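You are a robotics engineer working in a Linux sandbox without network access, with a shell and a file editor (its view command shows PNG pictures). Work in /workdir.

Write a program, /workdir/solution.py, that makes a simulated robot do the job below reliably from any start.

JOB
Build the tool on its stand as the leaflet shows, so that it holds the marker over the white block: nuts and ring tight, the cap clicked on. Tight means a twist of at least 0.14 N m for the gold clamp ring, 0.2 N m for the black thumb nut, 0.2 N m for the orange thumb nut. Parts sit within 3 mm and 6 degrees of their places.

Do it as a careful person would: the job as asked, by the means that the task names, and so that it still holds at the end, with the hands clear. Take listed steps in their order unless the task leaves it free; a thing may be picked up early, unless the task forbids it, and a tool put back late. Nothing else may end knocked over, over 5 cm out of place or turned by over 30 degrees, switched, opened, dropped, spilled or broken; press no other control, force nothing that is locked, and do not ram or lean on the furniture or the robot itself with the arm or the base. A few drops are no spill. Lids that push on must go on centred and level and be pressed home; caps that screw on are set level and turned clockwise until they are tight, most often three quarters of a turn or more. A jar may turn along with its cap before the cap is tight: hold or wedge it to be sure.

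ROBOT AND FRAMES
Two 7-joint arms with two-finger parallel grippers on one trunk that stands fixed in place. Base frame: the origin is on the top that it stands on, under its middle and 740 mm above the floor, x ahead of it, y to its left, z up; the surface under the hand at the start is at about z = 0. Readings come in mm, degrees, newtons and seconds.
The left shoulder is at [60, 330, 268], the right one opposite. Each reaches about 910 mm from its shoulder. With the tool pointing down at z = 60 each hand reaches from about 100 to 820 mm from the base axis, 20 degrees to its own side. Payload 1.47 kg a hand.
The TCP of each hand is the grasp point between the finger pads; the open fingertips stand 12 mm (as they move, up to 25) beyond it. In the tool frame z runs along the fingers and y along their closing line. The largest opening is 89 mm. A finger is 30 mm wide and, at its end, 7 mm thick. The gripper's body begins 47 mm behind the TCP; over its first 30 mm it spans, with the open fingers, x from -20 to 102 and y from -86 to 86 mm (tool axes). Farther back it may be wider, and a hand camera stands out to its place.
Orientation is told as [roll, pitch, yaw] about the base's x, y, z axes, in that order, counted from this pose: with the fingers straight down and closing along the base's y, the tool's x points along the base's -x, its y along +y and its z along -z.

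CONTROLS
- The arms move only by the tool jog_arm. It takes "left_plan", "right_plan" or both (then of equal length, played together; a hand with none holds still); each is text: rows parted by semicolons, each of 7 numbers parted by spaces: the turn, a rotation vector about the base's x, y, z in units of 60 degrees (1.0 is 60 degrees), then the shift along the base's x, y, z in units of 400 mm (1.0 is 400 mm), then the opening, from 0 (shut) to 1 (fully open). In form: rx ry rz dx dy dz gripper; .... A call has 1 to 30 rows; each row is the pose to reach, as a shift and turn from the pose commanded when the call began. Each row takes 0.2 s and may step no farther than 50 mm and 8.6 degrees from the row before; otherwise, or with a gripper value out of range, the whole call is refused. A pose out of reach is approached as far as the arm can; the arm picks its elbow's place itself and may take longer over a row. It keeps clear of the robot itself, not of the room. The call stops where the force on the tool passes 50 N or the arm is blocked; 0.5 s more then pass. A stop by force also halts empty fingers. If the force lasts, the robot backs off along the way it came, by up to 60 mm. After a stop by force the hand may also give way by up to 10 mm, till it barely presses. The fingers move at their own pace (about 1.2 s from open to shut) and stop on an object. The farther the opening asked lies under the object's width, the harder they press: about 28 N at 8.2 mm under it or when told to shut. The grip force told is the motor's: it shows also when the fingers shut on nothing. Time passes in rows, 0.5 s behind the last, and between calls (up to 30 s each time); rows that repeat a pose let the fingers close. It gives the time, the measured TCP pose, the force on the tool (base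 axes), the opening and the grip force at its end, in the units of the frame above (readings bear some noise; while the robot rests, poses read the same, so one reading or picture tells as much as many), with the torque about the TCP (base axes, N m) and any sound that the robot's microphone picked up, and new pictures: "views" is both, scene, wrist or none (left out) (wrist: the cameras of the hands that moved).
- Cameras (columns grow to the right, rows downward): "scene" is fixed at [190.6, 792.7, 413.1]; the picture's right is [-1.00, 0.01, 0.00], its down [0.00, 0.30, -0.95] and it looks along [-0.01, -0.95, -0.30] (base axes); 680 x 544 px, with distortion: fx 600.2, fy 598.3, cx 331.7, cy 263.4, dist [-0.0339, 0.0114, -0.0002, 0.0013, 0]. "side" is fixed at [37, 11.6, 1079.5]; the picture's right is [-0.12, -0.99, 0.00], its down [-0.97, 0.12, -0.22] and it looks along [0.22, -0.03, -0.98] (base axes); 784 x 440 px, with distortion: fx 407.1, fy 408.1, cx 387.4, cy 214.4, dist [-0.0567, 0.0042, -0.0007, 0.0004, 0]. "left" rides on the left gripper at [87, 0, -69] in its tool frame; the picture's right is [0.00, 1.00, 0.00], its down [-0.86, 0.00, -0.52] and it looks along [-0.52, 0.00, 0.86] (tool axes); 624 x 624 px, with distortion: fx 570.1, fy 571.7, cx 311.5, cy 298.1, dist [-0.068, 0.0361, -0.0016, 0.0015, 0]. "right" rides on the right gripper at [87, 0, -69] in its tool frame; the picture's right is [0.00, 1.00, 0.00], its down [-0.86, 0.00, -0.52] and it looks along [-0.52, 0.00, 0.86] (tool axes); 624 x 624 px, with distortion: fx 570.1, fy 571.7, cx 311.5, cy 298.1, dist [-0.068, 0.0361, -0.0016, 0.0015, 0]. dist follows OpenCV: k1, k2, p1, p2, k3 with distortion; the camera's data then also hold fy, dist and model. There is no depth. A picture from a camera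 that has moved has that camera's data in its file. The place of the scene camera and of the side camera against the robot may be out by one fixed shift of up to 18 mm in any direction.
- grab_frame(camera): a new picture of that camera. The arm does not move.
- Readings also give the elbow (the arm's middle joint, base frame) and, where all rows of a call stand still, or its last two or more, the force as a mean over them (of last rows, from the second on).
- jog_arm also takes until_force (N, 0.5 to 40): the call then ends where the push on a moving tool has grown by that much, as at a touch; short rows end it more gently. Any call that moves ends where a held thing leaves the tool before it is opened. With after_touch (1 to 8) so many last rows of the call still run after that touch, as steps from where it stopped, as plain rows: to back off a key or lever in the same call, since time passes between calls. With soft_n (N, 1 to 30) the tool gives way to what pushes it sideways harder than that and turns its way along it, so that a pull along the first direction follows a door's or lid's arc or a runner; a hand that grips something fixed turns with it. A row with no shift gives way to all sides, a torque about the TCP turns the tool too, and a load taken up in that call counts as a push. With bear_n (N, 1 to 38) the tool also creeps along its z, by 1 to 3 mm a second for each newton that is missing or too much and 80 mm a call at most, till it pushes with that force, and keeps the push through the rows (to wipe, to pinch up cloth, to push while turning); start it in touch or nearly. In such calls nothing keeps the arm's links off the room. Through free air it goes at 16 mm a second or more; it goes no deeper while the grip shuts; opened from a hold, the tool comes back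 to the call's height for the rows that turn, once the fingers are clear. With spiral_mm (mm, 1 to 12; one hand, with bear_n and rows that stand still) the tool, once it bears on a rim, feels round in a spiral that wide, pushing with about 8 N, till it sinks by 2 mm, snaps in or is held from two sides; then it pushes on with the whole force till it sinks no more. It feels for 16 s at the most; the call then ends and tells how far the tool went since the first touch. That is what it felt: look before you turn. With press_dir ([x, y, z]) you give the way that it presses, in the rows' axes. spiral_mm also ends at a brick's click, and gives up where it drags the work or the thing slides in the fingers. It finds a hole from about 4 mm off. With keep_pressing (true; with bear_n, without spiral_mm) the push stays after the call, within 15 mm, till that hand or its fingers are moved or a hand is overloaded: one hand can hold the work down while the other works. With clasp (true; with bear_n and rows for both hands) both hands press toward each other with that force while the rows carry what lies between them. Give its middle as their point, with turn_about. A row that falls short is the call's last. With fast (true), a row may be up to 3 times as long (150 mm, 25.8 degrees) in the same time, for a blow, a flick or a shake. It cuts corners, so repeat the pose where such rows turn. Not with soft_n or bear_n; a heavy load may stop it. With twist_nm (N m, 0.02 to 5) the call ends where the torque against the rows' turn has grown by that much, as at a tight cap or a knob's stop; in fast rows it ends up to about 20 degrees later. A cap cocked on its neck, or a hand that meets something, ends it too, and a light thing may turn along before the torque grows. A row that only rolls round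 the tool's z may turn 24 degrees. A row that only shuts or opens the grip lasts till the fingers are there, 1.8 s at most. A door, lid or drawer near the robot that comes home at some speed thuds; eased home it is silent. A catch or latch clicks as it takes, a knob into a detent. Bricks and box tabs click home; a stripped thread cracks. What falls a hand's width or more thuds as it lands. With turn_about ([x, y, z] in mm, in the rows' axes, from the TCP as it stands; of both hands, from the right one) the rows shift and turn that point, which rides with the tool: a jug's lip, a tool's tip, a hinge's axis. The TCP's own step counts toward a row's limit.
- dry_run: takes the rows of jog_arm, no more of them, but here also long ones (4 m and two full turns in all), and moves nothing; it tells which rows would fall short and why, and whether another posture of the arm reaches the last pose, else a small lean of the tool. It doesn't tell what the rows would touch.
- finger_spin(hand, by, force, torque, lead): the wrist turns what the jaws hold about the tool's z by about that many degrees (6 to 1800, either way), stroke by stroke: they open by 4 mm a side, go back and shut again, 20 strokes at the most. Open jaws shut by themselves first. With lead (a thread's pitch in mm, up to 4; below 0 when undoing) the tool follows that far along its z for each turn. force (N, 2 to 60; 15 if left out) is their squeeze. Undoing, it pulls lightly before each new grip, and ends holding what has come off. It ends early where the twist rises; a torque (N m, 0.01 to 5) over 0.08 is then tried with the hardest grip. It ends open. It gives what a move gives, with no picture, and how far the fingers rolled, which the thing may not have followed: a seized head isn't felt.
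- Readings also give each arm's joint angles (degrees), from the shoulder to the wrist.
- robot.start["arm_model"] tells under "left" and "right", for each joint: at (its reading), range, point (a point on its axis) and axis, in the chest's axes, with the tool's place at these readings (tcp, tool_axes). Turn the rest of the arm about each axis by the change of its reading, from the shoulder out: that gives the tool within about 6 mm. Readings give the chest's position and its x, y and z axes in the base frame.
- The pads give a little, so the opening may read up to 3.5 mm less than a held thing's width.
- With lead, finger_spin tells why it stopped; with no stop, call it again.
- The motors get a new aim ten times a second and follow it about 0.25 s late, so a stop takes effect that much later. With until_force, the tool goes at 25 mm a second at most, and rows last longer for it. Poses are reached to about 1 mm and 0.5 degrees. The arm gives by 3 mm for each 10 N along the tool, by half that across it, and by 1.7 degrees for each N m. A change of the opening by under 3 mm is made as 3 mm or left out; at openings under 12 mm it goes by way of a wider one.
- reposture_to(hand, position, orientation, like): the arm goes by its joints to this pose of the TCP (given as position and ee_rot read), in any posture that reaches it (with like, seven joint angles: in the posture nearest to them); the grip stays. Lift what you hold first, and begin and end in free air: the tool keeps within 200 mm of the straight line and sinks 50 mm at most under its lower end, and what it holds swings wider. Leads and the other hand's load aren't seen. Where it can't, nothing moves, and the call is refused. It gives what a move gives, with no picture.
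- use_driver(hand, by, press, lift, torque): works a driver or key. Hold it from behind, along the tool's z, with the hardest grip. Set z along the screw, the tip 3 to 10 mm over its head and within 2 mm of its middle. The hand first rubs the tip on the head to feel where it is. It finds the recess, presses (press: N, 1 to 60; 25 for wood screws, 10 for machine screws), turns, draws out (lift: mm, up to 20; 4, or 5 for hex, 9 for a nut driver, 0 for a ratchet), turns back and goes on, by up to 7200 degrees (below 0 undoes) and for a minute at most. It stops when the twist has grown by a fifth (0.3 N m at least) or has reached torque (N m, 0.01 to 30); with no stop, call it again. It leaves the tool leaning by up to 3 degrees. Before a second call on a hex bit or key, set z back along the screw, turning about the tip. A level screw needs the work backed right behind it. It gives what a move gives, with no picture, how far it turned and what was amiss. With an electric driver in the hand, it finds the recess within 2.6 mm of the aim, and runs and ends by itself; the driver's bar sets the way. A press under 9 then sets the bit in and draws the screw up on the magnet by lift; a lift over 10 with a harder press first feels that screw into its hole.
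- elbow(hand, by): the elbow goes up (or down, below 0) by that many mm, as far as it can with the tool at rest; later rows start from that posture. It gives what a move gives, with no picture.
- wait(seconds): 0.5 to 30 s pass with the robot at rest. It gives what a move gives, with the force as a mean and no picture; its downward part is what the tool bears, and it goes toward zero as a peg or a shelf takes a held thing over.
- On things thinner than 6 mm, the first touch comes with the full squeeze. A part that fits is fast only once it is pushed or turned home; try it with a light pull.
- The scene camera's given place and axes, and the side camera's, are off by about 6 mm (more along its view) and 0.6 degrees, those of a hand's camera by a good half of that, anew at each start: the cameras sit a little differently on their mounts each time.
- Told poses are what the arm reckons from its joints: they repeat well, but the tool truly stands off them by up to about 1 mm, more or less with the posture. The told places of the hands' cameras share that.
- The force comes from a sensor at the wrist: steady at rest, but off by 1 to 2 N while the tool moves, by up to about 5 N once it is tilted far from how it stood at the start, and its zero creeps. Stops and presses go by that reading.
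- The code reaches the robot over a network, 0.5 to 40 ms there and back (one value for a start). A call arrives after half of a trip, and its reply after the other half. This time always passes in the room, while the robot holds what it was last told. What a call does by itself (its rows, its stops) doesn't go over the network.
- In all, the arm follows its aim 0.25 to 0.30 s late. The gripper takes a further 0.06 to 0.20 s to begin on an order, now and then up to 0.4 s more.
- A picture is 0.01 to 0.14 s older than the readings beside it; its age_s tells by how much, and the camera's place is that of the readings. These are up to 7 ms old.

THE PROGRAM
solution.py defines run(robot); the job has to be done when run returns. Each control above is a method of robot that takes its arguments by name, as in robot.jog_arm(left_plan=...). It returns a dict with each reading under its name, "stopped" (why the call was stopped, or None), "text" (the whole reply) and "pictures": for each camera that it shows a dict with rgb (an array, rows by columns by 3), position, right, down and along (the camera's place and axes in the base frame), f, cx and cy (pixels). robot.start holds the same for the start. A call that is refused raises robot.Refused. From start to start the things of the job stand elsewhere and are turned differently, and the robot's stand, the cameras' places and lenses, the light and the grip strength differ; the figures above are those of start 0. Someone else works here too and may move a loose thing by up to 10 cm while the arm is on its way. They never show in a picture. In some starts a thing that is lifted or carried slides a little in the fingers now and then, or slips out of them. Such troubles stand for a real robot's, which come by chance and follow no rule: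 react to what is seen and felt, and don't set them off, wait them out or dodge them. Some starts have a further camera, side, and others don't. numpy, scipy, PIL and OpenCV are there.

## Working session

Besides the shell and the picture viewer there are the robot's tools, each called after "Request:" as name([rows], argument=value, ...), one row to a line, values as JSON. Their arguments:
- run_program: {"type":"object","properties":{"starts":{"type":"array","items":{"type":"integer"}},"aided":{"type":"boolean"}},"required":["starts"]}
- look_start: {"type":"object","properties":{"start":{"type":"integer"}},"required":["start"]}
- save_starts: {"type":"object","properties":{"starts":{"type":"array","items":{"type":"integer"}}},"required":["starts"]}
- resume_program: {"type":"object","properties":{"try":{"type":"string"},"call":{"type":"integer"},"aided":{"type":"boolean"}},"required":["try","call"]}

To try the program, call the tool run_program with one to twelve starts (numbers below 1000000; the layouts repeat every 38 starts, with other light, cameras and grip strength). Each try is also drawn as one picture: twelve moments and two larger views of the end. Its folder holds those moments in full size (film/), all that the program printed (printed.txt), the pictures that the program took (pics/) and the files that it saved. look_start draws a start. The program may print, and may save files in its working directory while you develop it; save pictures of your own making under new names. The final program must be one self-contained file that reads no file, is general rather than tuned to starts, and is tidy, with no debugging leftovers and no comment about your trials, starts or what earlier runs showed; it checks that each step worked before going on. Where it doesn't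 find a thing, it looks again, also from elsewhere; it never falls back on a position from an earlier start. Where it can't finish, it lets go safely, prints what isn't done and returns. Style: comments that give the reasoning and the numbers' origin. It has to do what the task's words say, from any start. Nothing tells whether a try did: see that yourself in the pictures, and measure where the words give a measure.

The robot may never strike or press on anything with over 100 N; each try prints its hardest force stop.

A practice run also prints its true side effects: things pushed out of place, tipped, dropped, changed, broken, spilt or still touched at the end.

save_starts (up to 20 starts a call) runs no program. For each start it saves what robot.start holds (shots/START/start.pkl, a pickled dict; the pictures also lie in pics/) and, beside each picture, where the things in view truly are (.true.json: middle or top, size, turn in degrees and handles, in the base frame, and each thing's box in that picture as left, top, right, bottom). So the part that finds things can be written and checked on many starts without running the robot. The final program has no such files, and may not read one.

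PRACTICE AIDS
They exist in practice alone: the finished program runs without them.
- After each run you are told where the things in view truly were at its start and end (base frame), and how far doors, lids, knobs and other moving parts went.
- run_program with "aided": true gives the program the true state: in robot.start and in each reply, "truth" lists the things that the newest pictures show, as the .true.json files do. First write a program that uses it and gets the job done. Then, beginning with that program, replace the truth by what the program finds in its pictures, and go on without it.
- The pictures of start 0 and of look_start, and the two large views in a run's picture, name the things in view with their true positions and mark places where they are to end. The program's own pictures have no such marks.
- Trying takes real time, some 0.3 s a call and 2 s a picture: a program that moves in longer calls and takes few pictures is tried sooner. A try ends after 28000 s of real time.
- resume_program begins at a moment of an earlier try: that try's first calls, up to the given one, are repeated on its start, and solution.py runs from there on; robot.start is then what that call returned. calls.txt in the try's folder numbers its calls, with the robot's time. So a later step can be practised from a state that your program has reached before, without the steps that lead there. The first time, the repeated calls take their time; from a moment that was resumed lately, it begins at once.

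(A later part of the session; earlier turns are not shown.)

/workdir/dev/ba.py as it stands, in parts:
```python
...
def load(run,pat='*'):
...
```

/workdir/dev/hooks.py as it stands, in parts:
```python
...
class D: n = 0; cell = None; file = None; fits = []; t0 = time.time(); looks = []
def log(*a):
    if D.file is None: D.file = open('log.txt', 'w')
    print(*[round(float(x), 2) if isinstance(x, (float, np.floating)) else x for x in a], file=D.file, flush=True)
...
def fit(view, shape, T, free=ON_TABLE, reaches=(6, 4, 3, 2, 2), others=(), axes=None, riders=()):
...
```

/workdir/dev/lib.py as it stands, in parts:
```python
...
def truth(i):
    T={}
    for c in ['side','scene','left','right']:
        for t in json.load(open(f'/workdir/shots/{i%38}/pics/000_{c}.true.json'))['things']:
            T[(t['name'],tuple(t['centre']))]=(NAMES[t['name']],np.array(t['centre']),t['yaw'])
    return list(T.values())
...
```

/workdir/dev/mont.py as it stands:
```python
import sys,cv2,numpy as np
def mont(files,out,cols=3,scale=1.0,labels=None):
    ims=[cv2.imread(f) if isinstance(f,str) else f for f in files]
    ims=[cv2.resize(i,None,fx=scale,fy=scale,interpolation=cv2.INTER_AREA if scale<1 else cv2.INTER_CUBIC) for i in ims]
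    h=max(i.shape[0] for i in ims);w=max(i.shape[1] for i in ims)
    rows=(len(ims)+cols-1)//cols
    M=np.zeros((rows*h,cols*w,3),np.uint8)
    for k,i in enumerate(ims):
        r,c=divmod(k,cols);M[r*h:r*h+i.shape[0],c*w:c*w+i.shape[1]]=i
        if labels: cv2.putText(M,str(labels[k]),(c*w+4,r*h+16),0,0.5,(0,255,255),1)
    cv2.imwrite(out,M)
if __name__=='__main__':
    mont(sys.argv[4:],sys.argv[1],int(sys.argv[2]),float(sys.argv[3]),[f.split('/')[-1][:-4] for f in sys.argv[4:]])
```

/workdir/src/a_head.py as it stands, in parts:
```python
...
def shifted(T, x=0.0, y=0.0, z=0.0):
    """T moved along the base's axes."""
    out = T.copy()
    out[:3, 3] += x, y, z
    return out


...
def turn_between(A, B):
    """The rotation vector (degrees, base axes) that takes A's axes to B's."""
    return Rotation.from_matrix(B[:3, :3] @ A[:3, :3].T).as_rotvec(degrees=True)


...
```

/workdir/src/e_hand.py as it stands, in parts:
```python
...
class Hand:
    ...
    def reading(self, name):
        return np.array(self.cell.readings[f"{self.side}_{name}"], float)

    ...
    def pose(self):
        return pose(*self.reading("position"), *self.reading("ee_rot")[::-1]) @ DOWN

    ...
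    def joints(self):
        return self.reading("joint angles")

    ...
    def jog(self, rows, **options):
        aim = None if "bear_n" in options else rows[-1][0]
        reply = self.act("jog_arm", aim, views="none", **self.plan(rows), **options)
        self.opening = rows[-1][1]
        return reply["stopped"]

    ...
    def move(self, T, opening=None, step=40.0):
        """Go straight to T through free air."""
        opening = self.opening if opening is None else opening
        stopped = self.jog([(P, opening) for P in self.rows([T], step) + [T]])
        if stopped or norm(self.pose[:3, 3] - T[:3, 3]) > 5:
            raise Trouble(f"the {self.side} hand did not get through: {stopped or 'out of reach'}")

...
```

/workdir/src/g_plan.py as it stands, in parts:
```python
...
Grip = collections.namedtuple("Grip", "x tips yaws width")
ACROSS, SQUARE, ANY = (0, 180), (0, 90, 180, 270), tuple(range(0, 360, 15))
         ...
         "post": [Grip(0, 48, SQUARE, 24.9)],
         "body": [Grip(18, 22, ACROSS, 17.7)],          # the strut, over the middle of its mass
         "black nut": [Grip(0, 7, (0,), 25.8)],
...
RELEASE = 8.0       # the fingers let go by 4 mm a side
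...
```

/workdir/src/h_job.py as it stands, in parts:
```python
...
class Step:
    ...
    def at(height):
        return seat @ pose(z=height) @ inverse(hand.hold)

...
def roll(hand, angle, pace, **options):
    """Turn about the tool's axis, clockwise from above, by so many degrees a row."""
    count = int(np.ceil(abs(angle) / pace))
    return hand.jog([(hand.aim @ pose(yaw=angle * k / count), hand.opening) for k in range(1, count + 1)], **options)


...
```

```bash
cd /workdir; cat src/h_job.py; cat dev/hooks.py dev/r1.py dev/mk.py dev/sf.py dev/lg.sh dev/fake.py dev/lib.py
```

```text
# ---------------------------------------------------------------- handling a part

class Step:
    """One part's place: a pose in the frame of the thing that carries it.

    entry is the height over the seat at which the part first meets its pin or hole.
    """

    def __init__(self, kind, base, place, yaws, entry, torque=0.0, leeway=0.0, drop=0.0):
        self.kind, self.base, self.place, self.yaws = kind, base, place, yaws
        self.entry, self.torque, self.leeway, self.drop = entry, torque, leeway, drop
        self.thing = None

    def seats(self):
        return [self.base.thing.pose @ pose(*self.place, yaw) @ pose(z=self.drop) for yaw in self.yaws]


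def leaflet(stand):
    """The steps in the leaflet's order."""
    base = Step("stand", None, None, None, 0)
    base.thing = stand
    body = Step("body", base, (STUDS[0] - BAR_HOLES[0], 0, 87), (0,), 20)
    rods = [Step("rod", body, (ROD_HOLE[0], side * ROD_HOLE[1], 4), ANY, 20) for side in (-1, 1)]
    carriage = Step("carriage", body, (ROD_HOLE[0] - CARRIAGE_HOLES, 0, 23.8), (0,), 75)
    marker = Step("marker", carriage, (HOLDER, 0, -7), ANY, 43)
    return [Step("mount", base, (PEG, 0, PLATE_TOP), ACROSS, 6),
            Step("block", base, (PEG, 0, PLATE_TOP + 24.3), (0,), 9.5),
            *(Step("post", base, (x, 0, PLATE_TOP), SQUARE, STUD_TOP - PLATE_TOP) for x in STUDS),
            body,
            *(Step("black nut", base, (x, 0, 100.8), ANY, 6.2, torque=0.2) for x in STUDS),
            *rods,
            carriage,
            *(Step("spring", body, (ROD_HOLE[0], side * ROD_HOLE[1], 53.5), ANY, 35, drop=10) for side in (-1, 1)),
            Step("plate", body, (COLUMN_STUD + 11, 0, 88.8), (0,), 19.2),
            Step("orange nut", body, (COLUMN_STUD, 0, 100.7), ANY, 7.3, torque=0.2),
            marker,
            Step("ring", carriage, (HOLDER, 0, 30), ANY, 85, torque=0.14, leeway=2),
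            Step("cap", marker, (0, 0, 97), ANY, 25)]


IN_HAND = (1.5, 0.5, 1.0, 0.3, 1.0, 1.0)    # the pads fix y and two of the turns (tool axes)


def relocate(cell, view, thing):
    """Measure a loose thing again from close by."""
    others = cell.solids(without=[thing])
    if thing.kind in TOP_FACES:
        found = [fit(view, thing.shape, thing.pose, reaches=(12, 8, 5, 3, 2, 2), others=others)[::-1]]
        if found[0][0] < 0.6:
            found = search(view, thing.kind, thing.pose[:2, 3], 30, others=others)
        if not found or found[0][0] < 0.5:
            raise Trouble(f"the {thing.kind} is not where it was")
        thing.pose = found[0][1]
        return
    rack = cell.all_of("rack")[0]
    inside = [t for t in cell.things if t.kind in ("rod", "spring", "cap", "marker") and not t.placed]
    T, support = fit(view, rack.shape, rack.pose, reaches=(16, 10, 6, 3, 2, 2), others=cell.solids(without=[rack]))
    change, rack.pose = T @ inverse(rack.pose), T
    for t in inside:
        t.pose = change @ t.pose
    if thing.kind != "spring":
        thing.pose = fit(view, thing.shape, thing.pose, (2.5, 2.5, 0.05, 3, 3, 0.01) if thing.kind == "rod" else (1, 1, 0.05, 1, 1, 0.01),
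                         reaches=(16, 10, 6, 3, 2, 2), others=cell.solids(without=[thing]))[0]


def measure_hold(hand, view):
    """Follow the load's sliding in the fingers. The model's own errors drop out, as only the change counts."""
    thing = hand.load
    if thing.kind == "spring":
        return
    T, support = fit(view, thing.shape, view.tool @ hand.seen, IN_HAND, (10, 6, 4, 3, 2, 2), axes=view.tool)
    seen = inverse(view.tool) @ T
    hand.hold, hand.seen = seen @ inverse(hand.seen) @ hand.hold, seen
    thing.pose = view.tool @ hand.hold


def take(pick, thing):
    hand, cell = pick.hand, pick.hand.cell
    hand.travel(backed(pick.start @ inverse(pick.hold), APPROACH), pick.joints, opening=pick.opening)
    relocate(cell, hand.look(), thing)
    # A round or square part may have been measured in another of its like turns.
    turn = wrap(yaw_of(inverse(thing.pose) @ pick.start))
    period = 1e-6 if thing.kind in ROUND else {"post": 90, "mount": 180}.get(thing.kind, 360)
    thing.pose = thing.pose @ pose(yaw=period * round(turn / period))
    T = thing.pose @ inverse(pick.hold)
    depth = carry(pick.hold, thing.shape.skin)[:, 2].min()
    hand.move(backed(T, fingertip(pick.opening) - depth + 6))
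    if hand.feel([T], 8):
        raise Trouble(f"the fingers met something on the way to the {thing.kind}")
    hand.set_fingers(0)
    if not -4.5 < hand.width - pick.width < 2:
        raise Trouble(f"the fingers closed to {hand.width:.0f} mm on the {thing.kind}")
    # The pads have centred the part and turned it square, and it still stands on the table.
    view = hand.look()
    hand.load, hand.hold = thing, inverse(view.tool) @ thing.pose
    hand.hold[1, 3] = pick.hold[1, 3]
    if thing.kind != "spring":
        free = (1, 1, 0.01, 0.01, 0.01, 1) if thing.kind in TOP_FACES else (1, 1, 0.01, 2, 2, 0.01)
        T = fit(view, thing.shape, view.tool @ hand.hold, free, (10, 6, 4, 3, 2, 2))[0]
        hand.hold = inverse(view.tool) @ T
        hand.seen = inverse(view.tool) @ fit(view, thing.shape, T, IN_HAND, (4, 3, 2, 2), axes=view.tool)[0]
    hand.move(backed(hand.aim, APPROACH), step=25)


def measure_work(cell, view, base):
    """Measure the stand with all that is on it, which takes out the arm's own error in this posture.

    Heights are better known than seen. The thing that is to carry the next part has
    some play of its own, so it is then measured by itself.
    """
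    stand = cell.all_of("stand")[0]
    work = [t for t in cell.things if t.placed]
    T = fit(view, stand.shape, stand.pose, (1.5, 1.5, 0.01, 0.01, 0.01, 0.3), (8, 5, 3, 2),
            cell.solids(without=[stand] + work), riders=[(t.shape, t.pose) for t in work if t.kind != "spring"])[0]
    change = T @ inverse(stand.pose)
    for thing in [stand] + work:
        thing.pose = change @ thing.pose
    if base is not stand:
        base.pose = fit(view, base.shape, base.pose, (0.5, 0.5, 0.01, 0.05, 0.05, 0.5), (8, 5, 3, 2),
                        cell.solids(without=[base]))[0]


def bring(hand, step, width):
    """Carry the load to just over its place. Returns the seat."""
    cell, thing = hand.cell, hand.load
    cost, seat, joints = best_seat(Surroundings(hand), step, hand.hold, width)
    if seat is None:
        raise Trouble(f"the {hand.side} hand can't seat the {thing.kind}")
    local = inverse(step.base.thing.pose) @ seat
    hand.travel(shifted(seat, z=step.entry + VIEW_GAP) @ inverse(hand.hold), joints)
    view = hand.look()
    thing.pose = view.tool @ hand.hold
    measure_hold(hand, view)
    measure_work(cell, view, step.base.thing)
    return step.base.thing.pose @ local


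def height_over(hand, seat):
    return (inverse(seat) @ hand.pose @ hand.hold)[2, 3]


def lower(hand, seat, entry, depth=0.0):
    """Slide the load down its guide to a depth under its seat; on a rim, feel round for the hole."""
    def at(height):
        return seat @ pose(z=height) @ inverse(hand.hold)

    hand.move(at(entry + 3))
    for _ in range(4):
        heights = np.arange(height_over(hand, seat) - 1, -depth - 3.1, -1.0)
        touched = hand.feel([at(h) for h in heights if h > entry - 5 or h < 3], 6, step=40)
        height = height_over(hand, seat)
        log("height", height, touched)
        if not touched or height < 2 - depth:
            return height
        if height > entry - 4:
            hand.jog([(hand.aim, 0)] * 2, bear_n=10, spiral_mm=4)
        else:
            hand.jog([(hand.aim, 0)] * 4, bear_n=10, soft_n=2)
        seat = shifted(seat, *((hand.pose @ hand.hold)[:2, 3] - (seat @ pose(z=height))[:2, 3]))
        if height_over(hand, seat) < 1.5 - depth:
            return height_over(hand, seat)
    raise Trouble(f"the {hand.load.kind} does not go in")


def let_go(hand, width, rise):
    thing = hand.load
    thing.pose = hand.pose @ hand.hold
    hand.set_fingers(width + RELEASE)
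    hand.load = None
    hand.move(shifted(hand.aim, z=rise), step=25)


def set_down(hand, pick, spot, joints):
    """Stand the load on the table."""
    thing = hand.load
    hand.travel(backed(spot @ inverse(hand.hold), APPROACH), joints)
    measure_hold(hand, hand.look())
    T = spot @ inverse(hand.hold)
    hand.move(backed(T, 8), step=25)
    hand.feel([shifted(T, z=-4)], 4, step=2)
    thing.pose = pose(*(hand.pose @ hand.hold)[:2, 3], 0, yaw_of(spot))
    hand.set_fingers(pick.opening)
    hand.load = None
    hand.move(backed(hand.pose, APPROACH), step=25)


def fetch(cell, step, survey):
    """Get a part for the step into a hand that can seat it."""
    for _ in range(3):
        plan = next(plans(cell, step), None)
        if plan is None:
            break
        thing, pick, spot = plan
        hand = pick.hand
        log("plan", thing.kind, hand.side, pick.cost, "relay" if spot else "")
        cell.make_way(hand)
        take(pick, thing)
        if spot is None:
            return pick
        set_down(hand, pick, *spot)
    raise Trouble(f"no way to take the {step.kind}")


def swing(hand, seat, width):
    """How far the hand can roll, clockwise and anticlockwise, with a nut run down to its seat."""
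    around = Surroundings(hand)
    T, boxes = seat @ inverse(hand.hold), swept(hand_boxes(width + RELEASE), 10)
    least = min(around.gap(boxes, T) - 0.5, 4)
    ends = []
    for way in (-1, 1):
        turn = 0
        while (abs(turn) < 180 and abs(hand.joints[6] - turn - 5 * way) < 168
               and around.gap(boxes, turned(T, turn + 5 * way, seat[:3, 3])) >= least):
            turn += 5 * way
        ends.append(turn)
    return ends


def roll(hand, angle, pace, **options):
    """Turn about the tool's axis, clockwise from above, by so many degrees a row."""
    count = int(np.ceil(abs(angle) / pace))
    return hand.jog([(hand.aim @ pose(yaw=angle * k / count), hand.opening) for k in range(1, count + 1)], **options)


def screw(hand, step, seat, width):
    """Set a nut on its thread and turn it, stroke by stroke, until it is tight."""
    clockwise, back = swing(hand, seat, width)
    stroke = min(back - clockwise, 180)
    begin = np.clip(stroke / 2, clockwise + stroke, back)
    seat = turned(seat, begin, seat[:3, 3])
    log("swing", clockwise, back, begin)
    hand.move(seat @ pose(z=step.entry + 3) @ inverse(hand.hold))
    hand.feel([seat @ pose(z=step.entry - 3) @ inverse(hand.hold)], 4, step=1)
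    log("touch", height_over(hand, seat))
    roll(hand, stroke, 12, bear_n=5)
    log("after", height_over(hand, seat))
    here = hand.aim
    hand.feel([shifted(here, z=3)], 4, step=0.5)
    log("pull", height_over(hand, seat))
    hand.move(shifted(here, z=1.0))
    turned_by = 0
    for _ in range(80):
        start = shifted(hand.aim @ pose(yaw=-stroke), z=-stroke / 360)
        count = int(np.ceil(stroke / 24))
        rows = [hand.aim] + [hand.aim @ pose(yaw=-stroke * k / count) for k in range(1, count + 1)] + [start]
        hand.jog([(T, width + RELEASE) for T in rows] + [(start, 0)])
        stopped = roll(hand, stroke, 24 if turned_by < 360 * (step.entry - 2) - stroke else 8, twist_nm=0.1)
        turned_by += stroke
        if stopped:
            break
    log("turned", turned_by)
    for _ in range(6):
        roll(hand, 3, 1)
        if abs(hand.reading("torque")[2]) > 0.35:
            break


def do_step(cell, step, survey):
    pick = fetch(cell, step, survey)
    hand, thing = pick.hand, pick.hand.load
    seat = bring(hand, step, pick.width)
    if step.torque:
        screw(hand, step, seat, pick.width)
    else:
        lower(hand, seat, step.entry)
    let_go(hand, pick.width, step.entry + VIEW_GAP + 20)
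    thing.pose, thing.placed, step.thing = seat @ pose(z=-step.drop), True, thing
    view = hand.look()
    measure_work(cell, view, step.base.thing)
    fit(view, thing.shape, thing.pose, (0.5, 0.5, 3, 2, 2, 2), (10, 6, 4, 3, 2, 2), cell.solids(without=[thing]))

# ---- development hooks
import pickle, time, base64, traceback, sys
np.set_printoptions(precision=2, suppress=True, linewidth=220)
class D: n = 0; cell = None; file = None; fits = []; t0 = time.time(); looks = []
def log(*a):
    if D.file is None: D.file = open('log.txt', 'w')
    print(*[round(float(x), 2) if isinstance(x, (float, np.floating)) else x for x in a], file=D.file, flush=True)
_call = Cell.call
def _logged_call(self, control, **k):
    D.cell = self
    try: r = _call(self, control, **k)
    except Trouble as e:
        D.n += 1; log('  #%d' % D.n, control, 'REFUSED', e); raise
    D.n += 1
    side = k.get('hand') or k.get('camera') or ('left' if 'left_plan' in k else 'right')
    if control == 'grab_frame': log('  #%d look %s' % (D.n, side)); return r
    extra = {a: b for a, b in k.items() if not a.endswith('_plan') and a not in ('views', 'hand', 'position', 'orientation', 'like')}
    if control == 'dry_run': log('  #%d dry' % D.n, r['text'][:200]); return r
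    known = ('time_s', 'chest', 'left_', 'right_')
    more = [l for l in r['text'].split('\n') if l and not l.startswith(known) and 'joints allow' not in l]
    log('  #%d t%.0f/%.0f %s %s' % (D.n, r['time_s'], time.time() - D.t0, control[:3], side[0]), len(k.get(side + '_plan', '').split(';')), extra or '', r[side + '_position'], r[side + '_ee_rot'],
        'F', r[side + '_force'], 'M', r[side + '_torque'], 'w', r[side + '_grip_width'], r[side + '_gripper_force'], *more)
    return r
Cell.call = _logged_call
_look = Hand.look
def _numbered_look(self):
    v = _look(self); v.n = D.n; D.looks.append(D.n); return v
Hand.look = _numbered_look
KIND = {id(s): k for k, s in SHAPES.items()}
_fit = fit
def fit(view, shape, T, free=ON_TABLE, reaches=(6, 4, 3, 2, 2), others=(), axes=None, riders=()):
    R, s = _fit(view, shape, T, free, reaches, others, axes, riders)
    who = sys._getframe(1).f_code.co_name
    if who not in ('search', '<listcomp>', 'calibrate'):
        A = (np.eye(4) if axes is None else axes)[:3, :3]
        log('    fit', who, KIND.get(id(shape)), 'sup %.2f' % s, 'd', A.T @ (carry(R, shape.middle) - carry(T, shape.middle)), A.T @ turn_between(T, R))
        D.fits.append(dict(n=getattr(view, 'n', 0), side=view.hand.side, mount=view.hand.mount.copy(), opening=view.opening, who=who, kind=KIND.get(id(shape)), T0=T, T=R, sup=s, free=free, axes=axes, reaches=reaches,
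                           riders=[(KIND.get(id(a)), b) for a, b in riders], others=[(KIND.get(id(a)), b) for a, b in others]))
    return R, s
_search = search
def search(view, kind, around, radius, count=4, others=()):
    r = _search(view, kind, around, radius, count, others)
    if radius < 300:
        log('    search', kind, radius, [(round(float(s), 2), (T[:2, 3] - around).round(1).tolist()) for s, T in r])
        for s, T in r[:1]: D.fits.append(dict(n=getattr(view, 'n', 0), side=view.hand.side, mount=view.hand.mount.copy(), opening=view.opening, who='search', kind=kind, T0=T, T=T, sup=s, riders=[], others=[(KIND.get(id(a)), b) for a, b in others]))
    return r
def snapshot(cell, steps, name):
    st = dict(n=D.n, things=[{k: v for k, v in t.__dict__.items() if k != 'shape'} for t in cell.things],
              hands=[dict(mount=h.mount, aim=h.aim, seen=getattr(h, 'seen', None), opening=h.opening, hold=h.hold, load=cell.things.index(h.load) if h.load else None) for h in cell.hands],
              steps=[cell.things.index(s.thing) if s.thing else None for s in steps], model=D.model,
              readings={k: v for k, v in cell.readings.items() if k not in ('pictures', 'truth')})
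    pickle.dump(st, open('state_%s.pkl' % name, 'wb')); pickle.dump((D.fits, D.looks), open('fits.pkl', 'wb'))
def restore(robot, st):
    robot.start['arm_model'] = st['model']; cell = Cell(robot); cell.things = []
    for d in st['things']:
        t = Thing(d['kind'], d['pose']); t.__dict__.update(d); cell.things.append(t)
    for h, d in zip(cell.hands, st['hands']):
        h.__dict__.update(d); h.load = None if d['load'] is None else cell.things[d['load']]
    steps = leaflet(cell.all_of('stand')[0])
    for s, k in zip(steps, st['steps']): s.thing = None if k is None else cell.things[k]
    D.n = st['n']; D.model = st['model']
    return cell, steps

def run(robot):
    steps = []
    try:
        if STATE:
            cell, steps = restore(robot, pickle.loads(base64.b64decode(STATE))); survey = Survey(cell)
        else:
            D.model = robot.start['arm_model']; cell = Cell(robot); survey = Survey(cell); survey.run()
            steps = leaflet(cell.all_of('stand')[0])
            for t in cell.things: log(t.kind, t.pose[:3, 3], yaw_of(t.pose))
        D.steps = steps
        for k, step in enumerate(steps[:LAST]):
            if step.thing: continue
            snapshot(cell, steps, k); log('STEP', k, step.kind, 'at call', D.n)
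            do_step(cell, step, survey)
    except Exception as e:
        log(traceback.format_exc()); print('ENDED', repr(e))
    if steps: snapshot(cell, steps, 'end')
    for h in cell.hands: log(h.side, h.mount[:3, 3], turn_between(np.eye(4), h.mount))
"""mk.py runner [last] [state.pkl]"""
import sys,glob,base64,ast,pickle
src=''.join(open(f).read() for f in sorted(glob.glob('/workdir/src/[a-y]_*.py')))+open('/workdir/dev/hooks.py').read()
last=int(sys.argv[2]) if len(sys.argv)>2 else 99
st=base64.b64encode(open(sys.argv[3],'rb').read()).decode() if len(sys.argv)>3 else ''
if st: print('resume at call',pickle.load(open(sys.argv[3],'rb'))['n'])
src+=f'\nLAST={last}\nSTATE={st!r}\n'+open('/workdir/dev/'+sys.argv[1]).read()
ast.parse(src); open('/workdir/solution.py','w').write(src)
"""sf.py run [call numbers...]: overlay of the logged fits -> view/a.png"""
from lib import *
from mont import mont
run=sys.argv[1]; fits,looks=pickle.load(open(f'/workdir/runs/{run}/fits.pkl','rb')); ims=[];lab=[]
zoom=int(os.environ.get('Z',40)); size=int(os.environ.get('S',400))
for a in sys.argv[2:]:
    n=int(a.rstrip('r')); F=[f for f in fits if f['n']==n]
    if a.endswith('r') or not F:
        ims.append(cv2.resize(cv2.rotate((255*(picture(run,n,'')['rgb'][:,:,::-1]/255.)**.7).astype(np.uint8),cv2.ROTATE_180),(size,size),interpolation=cv2.INTER_AREA)); lab.append(a); continue
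    last={}
    for f in F: last[f['who'],f['kind']]=f
    for f in last.values():
        ims.append(overlay(view_of(run,f),[(f['kind'],f['T'])]+[(k,f['T']@inverse(f['T0'])@T) for k,T in f['riders']],zoom,size)); lab.append(f"{n} {f['who']} {f['kind']} {f['sup']:.2f}")
mont(ims,'/workdir/view/a.png',min(len(ims),int(os.environ.get('C',4))),1,lab)
#!/bin/bash
# lg.sh run from-pattern [n]
awk "/$2/{f=1} f" /workdir/runs/$1/log.txt | grep -v "^  File\|^    [a-z~^]* *[a-z_.]*(\|~~~\|^Traceback" | sed 's/, /,/g; s/stopped in row/STOP/; s/(left hand): //; s/(right hand): //; s/the force on the tool changed by as.*/force/' | cut -c1-${W:-190} | head -${3:-60}
"""a kinematic stand-in for the robot, for planning checks"""
import sys; sys.path.insert(0,'/workdir/dev')
from lib import *
class Refused(Exception): pass
class Fake:
    Refused=Refused
    def __init__(s,i):
        s.start=pickle.load(open(f'/workdir/shots/{i%38}/start.pkl','rb')); s.r=dict(s.start)
        s.arm={h:Arm(s.start['arm_model'][h],pose(*s.start['chest position'])) for h in('left','right')}; s.n=0
    def setq(s,h,q,T):
        s.r=dict(s.r); s.r[h+'_joint angles']=list(q); s.r[h+'_position']=list(T[:3,3]); s.r[h+'_ee_rot']=list(Rotation.from_matrix((T@DOWN)[:3,:3]).as_euler('xyz',degrees=True)); s.r['stopped']=None; s.n+=1
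        return s.r
    def reposture_to(s,hand,position,orientation,like): return s.setq(hand,like,pose(*position,*orientation[::-1])@DOWN)
    def jog_arm(s,**k):
        h='left' if 'left_plan' in k else 'right'; row=np.array(k[h+'_plan'].split(';')[-1].split(),float)
        T=pose(*s.r[h+'_position'],*s.r[h+'_ee_rot'][::-1])@DOWN; T=twisted(T,np.r_[row[3:6]*400,np.radians(row[:3]*60)],T[:3,3])
        Q=s.arm[h].postures(T); q=Q[norm(Q-s.r[h+'_joint angles']).argmin()]; s.setq(h,q,T); s.r[h+'_grip_width']=row[6]*88.8; return s.r
    def dry_run(s,**k): return {'stopped':None}
    def grab_frame(s,camera): return {'pictures':s.start['pictures']}
def load_state(run,name):
    st=pickle.load(open(f'/workdir/runs/{run}/state_{name}.pkl','rb')); r=Fake(int(run.split('start')[1]))
    if 'readings' in st: r.r.update(st['readings']); r.start.update(st['readings'])
    cell=Cell(r); cell.things=[]
    for d in st['things']:
        t=Thing(d['kind'],d['pose']); t.__dict__.update(d); cell.things.append(t)
    for h,d in zip(cell.hands,st['hands']):
        h.__dict__.update(d); h.load=None if d['load'] is None else cell.things[d['load']]
    steps=leaflet(cell.all_of('stand')[0])
    for s,k in zip(steps,st['steps']): s.thing=None if k is None else cell.things[k]
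    return cell,steps
np.set_printoptions(precision=2,suppress=True,linewidth=200)
"""loads the src parts as one module namespace"""
import glob,sys,types,pickle,os,json
m=types.ModuleType('sol')
for f in sorted(glob.glob('/workdir/src/[a-y]_*.py')): exec(compile(open(f).read(),f,'exec'),m.__dict__)
globals().update({k:v for k,v in m.__dict__.items() if not k.startswith('__')})
class FakeHand:
    def __init__(s,e=np.zeros(6)):
        s.mount=np.eye(4); s.mount[:3,3]=e[:3]; s.mount[:3,:3]=Rotation.from_rotvec(e[3:],degrees=True).as_matrix()
def overlay(view,items,zoom=None,size=620,gamma=.7,rot=True):
    im=(255*(view.rgb[:,:,::-1]/255.)**gamma).astype(np.uint8); P=[]
    for it in items:
        sh,T=it[:2]; sh=SHAPES[sh] if isinstance(sh,str) else sh
        s=Sight(view,sh,T); P.append(view.project(carry(T,s.points))[0])
    A=np.concatenate(P) if P else np.zeros((0,2))
    if zoom and len(A): lo=A.min(0)-zoom; hi=A.max(0)+zoom
    else: lo=np.zeros(2); hi=view.size
    z=size/max(hi-lo); im=cv2.warpAffine(im,np.array([[z,0,-z*lo[0]],[0,z,-z*lo[1]]]),(size,size),flags=cv2.INTER_CUBIC)
    for k,p in enumerate(P):
        for u in (p-lo)*z: cv2.circle(im,(int(u[0]*16),int(u[1]*16)),12,[(0,0,255),(0,255,0),(255,0,255),(0,255,255)][k%4],-1,cv2.LINE_AA,4)
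    return cv2.rotate(im,cv2.ROTATE_180) if rot else im
NAMES={'block mount':'mount','white sample block':'block','profile post':'post','tool body':'body','marker carriage':'carriage','green spring plate':'plate','black thumb nut':'black nut','orange thumb nut':'orange nut','gold clamp ring':'ring','guide rod':'rod','coil spring':'spring','tracing marker':'marker','red pen cap':'cap'}
def truth(i):
    T={}
    for c in ['side','scene','left','right']:
        for t in json.load(open(f'/workdir/shots/{i%38}/pics/000_{c}.true.json'))['things']:
            T[(t['name'],tuple(t['centre']))]=(NAMES[t['name']],np.array(t['centre']),t['yaw'])
    return list(T.values())
def picture(run,n,side):
    looks=pickle.load(open(f'/workdir/runs/{run}/fits.pkl','rb'))[1]
    f=sorted(glob.glob(f'/workdir/runs/{run}/pics/*.json'),key=lambda f:int(os.path.basename(f).split('_')[0]))[looks.index(n)-len(looks)][:-5]
    p=json.load(open(f+'.json')); p['rgb']=cv2.imread(f+'.png')[:,:,::-1].copy(); return p
def view_of(run,f):
    h=FakeHand(); h.mount=f['mount']; return View(picture(run,f['n'],f['side']),h,f['opening'])
```

```bash
cd /workdir; ls runs runs/013_start0 runs/013_start0/film; W=230 dev/lg.sh 013_start0 "STEP 7" 50
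```

```text
runs:
003_start0
004_start0
005_start0
006_start0
006_start15
006_start21
006_start23
007_start0
008_start0
009_start0
010_start0
011_start0
012_start0
013_start0
014_start0
015_start0

runs/013_start0:
calls.txt
film
film.png
fits.pkl
log.txt
pics
printed.txt
solution.py
state_4.pkl
state_5.pkl
state_6.pkl
state_7.pkl
state_end.pkl

runs/013_start0/film:
00_0s.png
01_29s.png
02_58s.png
03_109s.png
04_137s.png
05_172s.png
06_215s.png
07_279s.png
08_352s.png
09_442s.png
10_545s.png
11_651s.png
STEP 7 rod at call 317
plan rod left 0.51 
  #318 t635/513 jog l 2  [289.7,-4.0,200.1] [0.1,0.0,85.5] F [0.4,0.0,0.4] M [0.02,0.06,0.0] w 22.4 0.1
  #319 t636/514 jog l 2  [289.3,-4.4,240.0] [0.1,0.1,85.5] F [0.2,0.0,0.2] M [0.02,0.03,-0.01] w 22.4 0.1
  #320 t639/515 rep l 1  [375.9,-132.8,288.0] [5.3,-4.8,176.3] F [0.3,0.0,0.4] M [0.02,0.03,-0.01] w 22.4 0.2
  #321 t641/517 rep l 1  [429.8,-229.1,240.6] [-0.1,0.0,-91.0] F [0.3,-0.1,0.2] M [0.02,0.04,0.0] w 22.4 0.1
  #322 t642/518 jog l 2  [429.6,-228.7,213.0] [-0.2,0.0,-91.1] F [0.1,-0.1,0.1] M [0.02,0.02,-0.01] w 22.4 0.1
  #323 look left
    fit relocate rack sup 0.96 d [-0.73  0.21  0.  ] [-0.  0. -0.]
    fit relocate rod sup 0.44 d [-3.54 -0.55  0.  ] [-1.89  5.82  0.9 ]
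  #324 t644/519 jog l 4  [432.7,-226.4,126.2] [-5.8,-2.0,-91.1] F [0.2,-0.1,0.4] M [0.02,0.02,0.0] w 22.4 0.2
  #325 t646/521 jog l 8 {'until_force': 8} [429.9,-227.6,98.5] [-5.7,-2.0,-91.1] F [0.1,0.1,0.3] M [0.0,0.01,0.0] w 22.4 0.0
  #326 t648/522 jog l 2  [430.2,-227.6,98.6] [-5.5,-2.0,-91.1] F [1.4,0.2,0.4] M [0.03,-0.08,0.01] w 5.9 26.9
  #327 look left
    fit take rod sup 0.50 d [-0.11 -0.46  0.  ] [ 0.2  -0.75  0.  ]
    fit take rod sup 0.51 d [-0.14 -0.04  0.09] [-0.08  0.01  0.  ]
  #328 t649/525 jog l 6  [441.7,-223.9,212.2] [-5.7,-2.0,-91.1] F [0.2,-0.2,0.1] M [0.04,0.03,-0.01] w 5.9 27.2
  #329 t651/527 rep l 1  [433.1,-219.0,220.0] [-5.2,-2.1,-107.9] F [0.2,-0.1,0.2] M [0.03,0.02,0.0] w 0.0 19.7 heard: thud,thud stopped the held thing left the tool; the commanded pose is now the measured one
    seat = bring(hand,step,pick.width)
    raise Trouble(f"the {self.side} arm was stopped: {reply['stopped']}")
<run_path>.Trouble: the left arm was stopped: stopped the held thing left the tool; the commanded pose is now the measured one

left [-0.95 -1.86  3.43] [0.09 0.04 0.05]
right [ 0.26  1.31 -0.97] [ 0.38  0.3  -0.27]
```

View /workdir/start0/pics/000_scene.png

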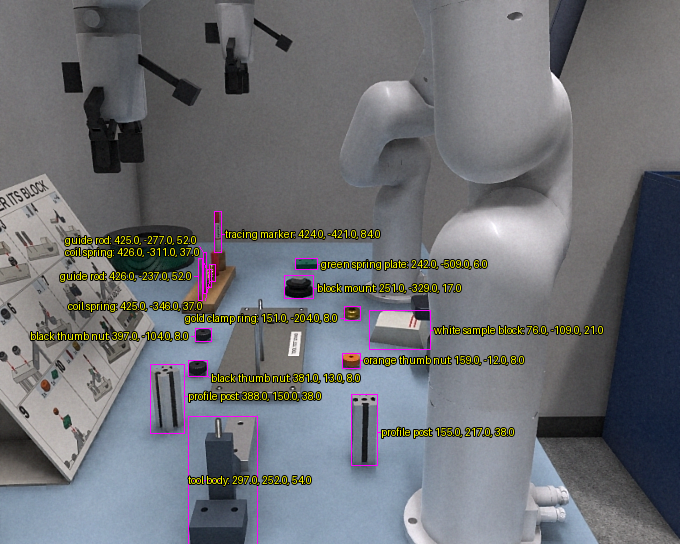

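```bash
cd /workdir; S=600 C=2 python dev/sf.py 013_start0 323r 327r; tail -15 runs/013_start0/calls.txt | cut -c1-200; cat runs/013_start0/printed.txt
```

```text
315 629.5 s jog_arm
316 630.8 s jog_arm
317 630.8 s grab_frame
318 635.1 s jog_arm
319 636.2 s jog_arm
320 638.8 s reposture_to
321 641.3 s reposture_to
322 642.3 s jog_arm
323 642.3 s grab_frame
324 643.9 s jog_arm
325 646.0 s jog_arm
326 647.5 s jog_arm
327 647.5 s grab_frame
328 649.3 s jog_arm
329 651.2 s reposture_to
ENDED Trouble('the left arm was stopped: stopped (left hand): the held thing left the tool; the commanded pose is now the measured one')
```

View /workdir/view/a.png

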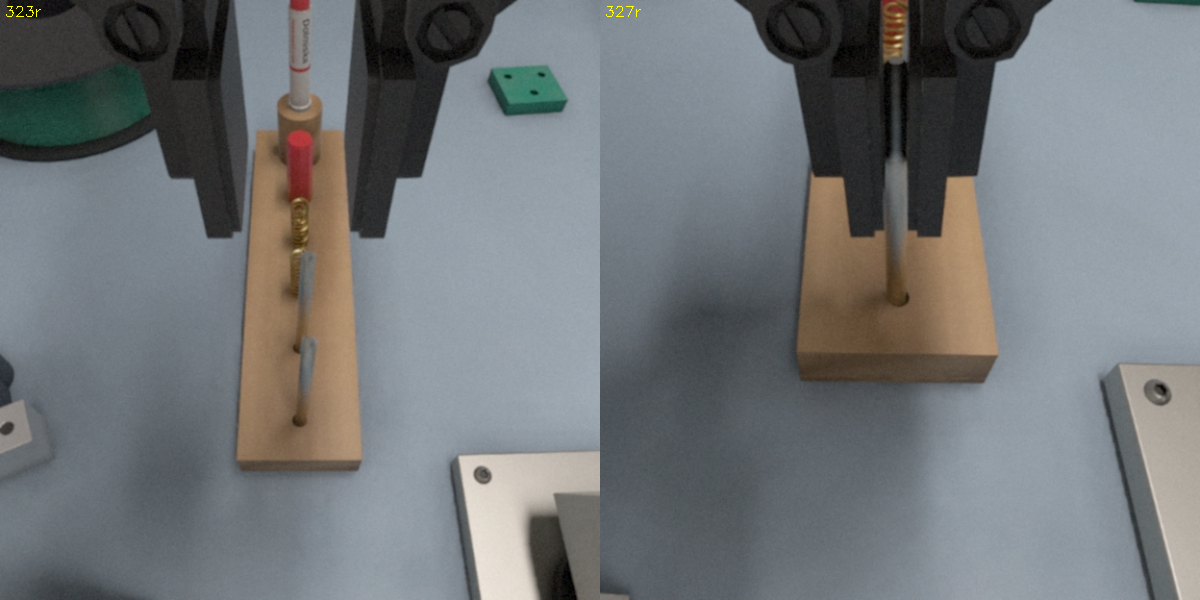

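```bash
cd /workdir; python - <<'EOF'
import re
p='src/h_job.py'; s=open(p).read()
s=s.replace('''    if thing.kind != "spring":
        thing.pose = fit(view, thing.shape, thing.pose, (2.5, 2.5, 0.05, 3, 3, 0.01) if thing.kind == "rod" else (1, 1, 0.05, 1, 1, 0.01),
''','''    if thing.kind not in SHINY:
        thing.pose = fit(view, thing.shape, thing.pose, (1, 1, 0.05, 1, 1, 0.01),
''')
s=s.replace('''IN_HAND = (1.5, 0.5, 1.0, 0.3, 1.0, 1.0)''','''SHINY = ("rod", "spring")
IN_HAND = (1.5, 0.5, 0.1, 0.3, 1.0, 1.0)''')
s=s.replace('''    if thing.kind == "spring":
        return
''','''    if thing.kind in SHINY:
        return
''')
s=s.replace('''    if thing.kind != "spring":
        free =''','''    if thing.kind not in SHINY:
        free =''')
s=s.replace('''    for _ in range(6):
        roll(hand, 3, 1)
        if abs(hand.reading("torque")[2]) > 0.35:
            break
''','''    still = 0
    for _ in range(20):
        before = hand.pose
        left = stroke - (hand.joints[6] - begin_joint)
        if left < 8:
            regrip(hand, stroke - left, width, 0)
            continue
        stopped = roll(hand, min(left, 28), 1, twist_nm=1.65 * step.torque)
        gain = -turn_between(before, hand.pose)[2]
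        log("gain", gain)
        still = still + 1 if stopped and gain < 2 else 0
        if still == 2:
            break
''')
s=s.replace('''        start = shifted(hand.aim @ pose(yaw=-stroke), z=-stroke / 360)
        count = int(np.ceil(stroke / 24))
        rows = [hand.aim] + [hand.aim @ pose(yaw=-stroke * k / count) for k in range(1, count + 1)] + [start]
        hand.jog([(T, width + RELEASE) for T in rows] + [(start, 0)])
''','''        regrip(hand, stroke, width, stroke / 360)
        begin_joint = hand.joints[6]
''')
s=s.replace('''def screw(hand''','''def regrip(hand, angle, width, sink):
    start = shifted(hand.aim @ pose(yaw=-angle), z=-sink)
    count = int(np.ceil(angle / 24))
    rows = [hand.aim] + [hand.aim @ pose(yaw=-angle * k / count) for k in range(1, count + 1)] + [start]
    hand.jog([(T, width + RELEASE) for T in rows] + [(start, 0)])


def screw(hand''')
s=s.replace('''    hand.move(at(entry + 3))
''','''    hand.move(at(entry + 10))
''')
open(p,'w').write(s)
p='src/g_plan.py'; s=open(p).read()
s=s.replace('"body": [Grip(18, 22, ACROSS, 17.7)], ','"body": [Grip(18, 22, (0,), 17.7)],   ')
open(p,'w').write(s)
p='dev/hooks.py'; s=open(p).read()
s=s.replace('''    if control == 'grab_frame': log('  #%d look %s' % (D.n, side)); return r
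''','''    if control == 'grab_frame':
        if 'truth' in r: D.truth[D.n] = r['truth']
        log('  #%d look %s' % (D.n, side)); return r
''').replace("looks = []","looks = []; truth = {}").replace("open('fits.pkl', 'wb'))","open('fits.pkl', 'wb')); pickle.dump(D.truth, open('truth.pkl', 'wb'))")
open(p,'w').write(s)
EOF
python dev/mk.py r1.py 12 runs/013_start0/state_7.pkl
```

```text
resume at call 317
```

Request:
resume_program(try="013_start0", call=317, aided=true)

```text
start 0: the program ran to its end; ended at 651 s after 12 calls; force stops 0; side effects: none; picture: runs/016_start0/film.png
truly, at the start (base frame, mm): block mount middle [251.0, -329.0, 17.0], turned -27.0 degrees; white sample block middle [76.0, -109.0, 21.0], turned 161.0 degrees; profile post middle [388.0, 150.0, 38.0], turned -132.0 degrees; profile post middle [155.0, 217.0, 38.0], turned 3.0 degrees; tool body middle [297.0, 252.0, 54.0], turned 91.0 degrees; guide rod middle [426.0, -237.0, 52.0], turned -91.0 degrees; coil spring middle [426.0, -311.0, 37.0], turned -91.0 degrees; guide rod middle [425.0, -277.0, 52.0], turned -91.0 degrees; coil spring middle [425.0, -346.0, 37.0], turned -91.0 degrees; marker carriage middle [590.0, -248.0, 18.0], turned -66.0 degrees; green spring plate middle [242.0, -509.0, 6.0], turned -84.0 degrees; tracing marker middle [424.0, -421.0, 84.0], turned -91.0 degrees; black thumb nut middle [381.0, 13.0, 8.0], turned 177.0 degrees; black thumb nut middle [397.0, -104.0, 8.0], turned -133.0 degrees; orange thumb nut middle [159.0, -12.0, 8.0], turned 122.0 degrees; gold clamp ring middle [151.0, -204.0, 8.0], turned 133.0 degrees
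truly, at the end (base frame, mm): block mount middle [290.0, -150.0, 29.0], turned -90.0 degrees; white sample block middle [291.0, -149.0, 57.0], turned -90.0 degrees; profile post middle [290.0, 50.0, 49.0], turned -90.0 degrees; profile post middle [290.0, -5.0, 49.0], turned -1.0 degrees; tool body middle [289.0, -34.0, 141.0], turned -91.0 degrees; guide rod middle [382.0, -124.0, 3.0], turned -161.0 degrees; coil spring middle [426.0, -311.0, 37.0], turned -91.0 degrees; guide rod middle [425.0, -278.0, 52.0], turned -91.0 degrees; coil spring middle [425.0, -346.0, 37.0], turned -91.0 degrees; marker carriage middle [590.0, -248.0, 18.0], turned -66.0 degrees; green spring plate middle [242.0, -509.0, 6.0], turned -84.0 degrees; tracing marker middle [424.0, -421.0, 84.0], turned -91.0 degrees; black thumb nut middle [290.0, -5.0, 108.0], turned 97.0 degrees; black thumb nut middle [290.0, 50.0, 108.0], turned -160.0 degrees; orange thumb nut middle [159.0, -12.0, 8.0], turned 122.0 degrees; gold clamp ring middle [151.0, -204.0, 8.0], turned 133.0 degrees
ENDED Trouble('the left arm was stopped: stopped (left hand): the held thing left the tool; the commanded pose is now the measured one')
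```

```bash
cd /workdir; W=230 dev/lg.sh 016_start0 "STEP 7" 50; python - <<'EOF'
import pickle
T=pickle.load(open('/workdir/runs/016_start0/truth.pkl','rb'))
for n,t in T.items():
    tt=t if isinstance(t,list) else t
    print(n,[x for x in (tt if isinstance(tt,list) else sum(tt.values(),[])) if 'rod' in x['name']])
EOF
```

```text
STEP 7 rod at call 317
plan rod left 0.51 
  #318 t634/200 jog l 2  [289.8,-3.9,201.2] [0.3,0.0,83.6] F [0.1,0.1,0.2] M [-0.01,0.02,-0.01] w 22.4 0.0
  #319 t635/200 jog l 3  [289.6,-3.5,242.2] [0.2,0.1,82.4] F [0.2,0.1,0.2] M [0.01,0.03,-0.01] w 22.4 0.0
  #320 t638/202 rep l 1  [376.7,-132.9,287.1] [5.2,-4.8,175.5] F [0.3,0.0,0.1] M [0.01,0.03,-0.01] w 22.4 0.0
  #321 t640/203 rep l 1  [430.0,-229.2,241.0] [-0.1,-0.2,-91.0] F [0.2,0.1,0.1] M [0.01,0.03,0.0] w 22.4 0.1
  #322 t641/204 jog l 2  [429.2,-228.9,213.1] [0.0,0.0,-91.1] F [0.2,0.4,0.0] M [0.0,0.03,-0.01] w 22.4 0.1
  #323 look left
    fit relocate rack sup 0.96 d [-0.62  0.44  0.  ] [-0.   -0.   -0.02]
  #324 t642/205 jog l 4  [428.8,-228.7,127.7] [0.0,0.1,-91.1] F [0.1,0.0,0.2] M [0.01,0.02,0.0] w 22.4 0.2
  #325 t645/206 jog l 8 {'until_force': 8} [429.2,-228.4,98.4] [0.0,0.1,-91.1] F [0.3,0.0,0.4] M [0.01,0.04,-0.01] w 22.4 0.0
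  #326 t646/208 jog l 2  [429.2,-228.4,98.4] [0.0,0.1,-91.1] F [0.0,0.1,0.6] M [0.0,0.05,0.0] w 5.9 27.0
  #327 look left
  #328 t648/210 jog l 6  [428.5,-228.8,213.9] [0.0,0.1,-91.1] F [0.3,0.3,0.4] M [-0.04,0.04,0.0] w 5.9 26.9
  #329 t651/213 rep l 1  [376.2,-169.8,244.7] [0.4,-0.2,150.2] F [0.3,0.2,1.1] M [-0.02,0.05,0.0] w 0.0 20.8 heard: thud stopped the held thing left the tool; the commanded pose is now the measured one
    seat = bring(hand,step,pick.width)
    raise Trouble(f"the {self.side} arm was stopped: {reply['stopped']}")
<run_path>.Trouble: the left arm was stopped: stopped the held thing left the tool; the commanded pose is now the measured one

left [-0.95 -1.86  3.43] [0.09 0.04 0.05]
right [ 0.26  1.31 -0.97] [ 0.38  0.3  -0.27]
323 [{'name': 'guide rod', 'centre': [426.0, -237.0, 52.0], 'size': [6.0, 6.0, 95.0], 'yaw': -91.0, 'tilt': 3, 'foot_top_z': [4.0, 99.0]}, {'name': 'guide rod', 'centre': [425.0, -277.0, 52.0], 'size': [6.0, 6.0, 95.0], 'yaw': -91.0, 'tilt': 3, 'foot_top_z': [4.0, 99.0]}]
327 [{'name': 'guide rod', 'centre': [428.0, -237.0, 52.0], 'size': [6.0, 6.0, 95.0], 'yaw': -91.0, 'tilt': 1, 'foot_top_z': [4.0, 99.0]}, {'name': 'guide rod', 'centre': [425.0, -277.0, 52.0], 'size': [6.0, 6.0, 95.0], 'yaw': -91.0, 'tilt': 3, 'foot_top_z': [4.0, 99.0]}]
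```

```bash
cd /workdir; python dev/mk.py r1.py 99
```

```text
(no output)
```

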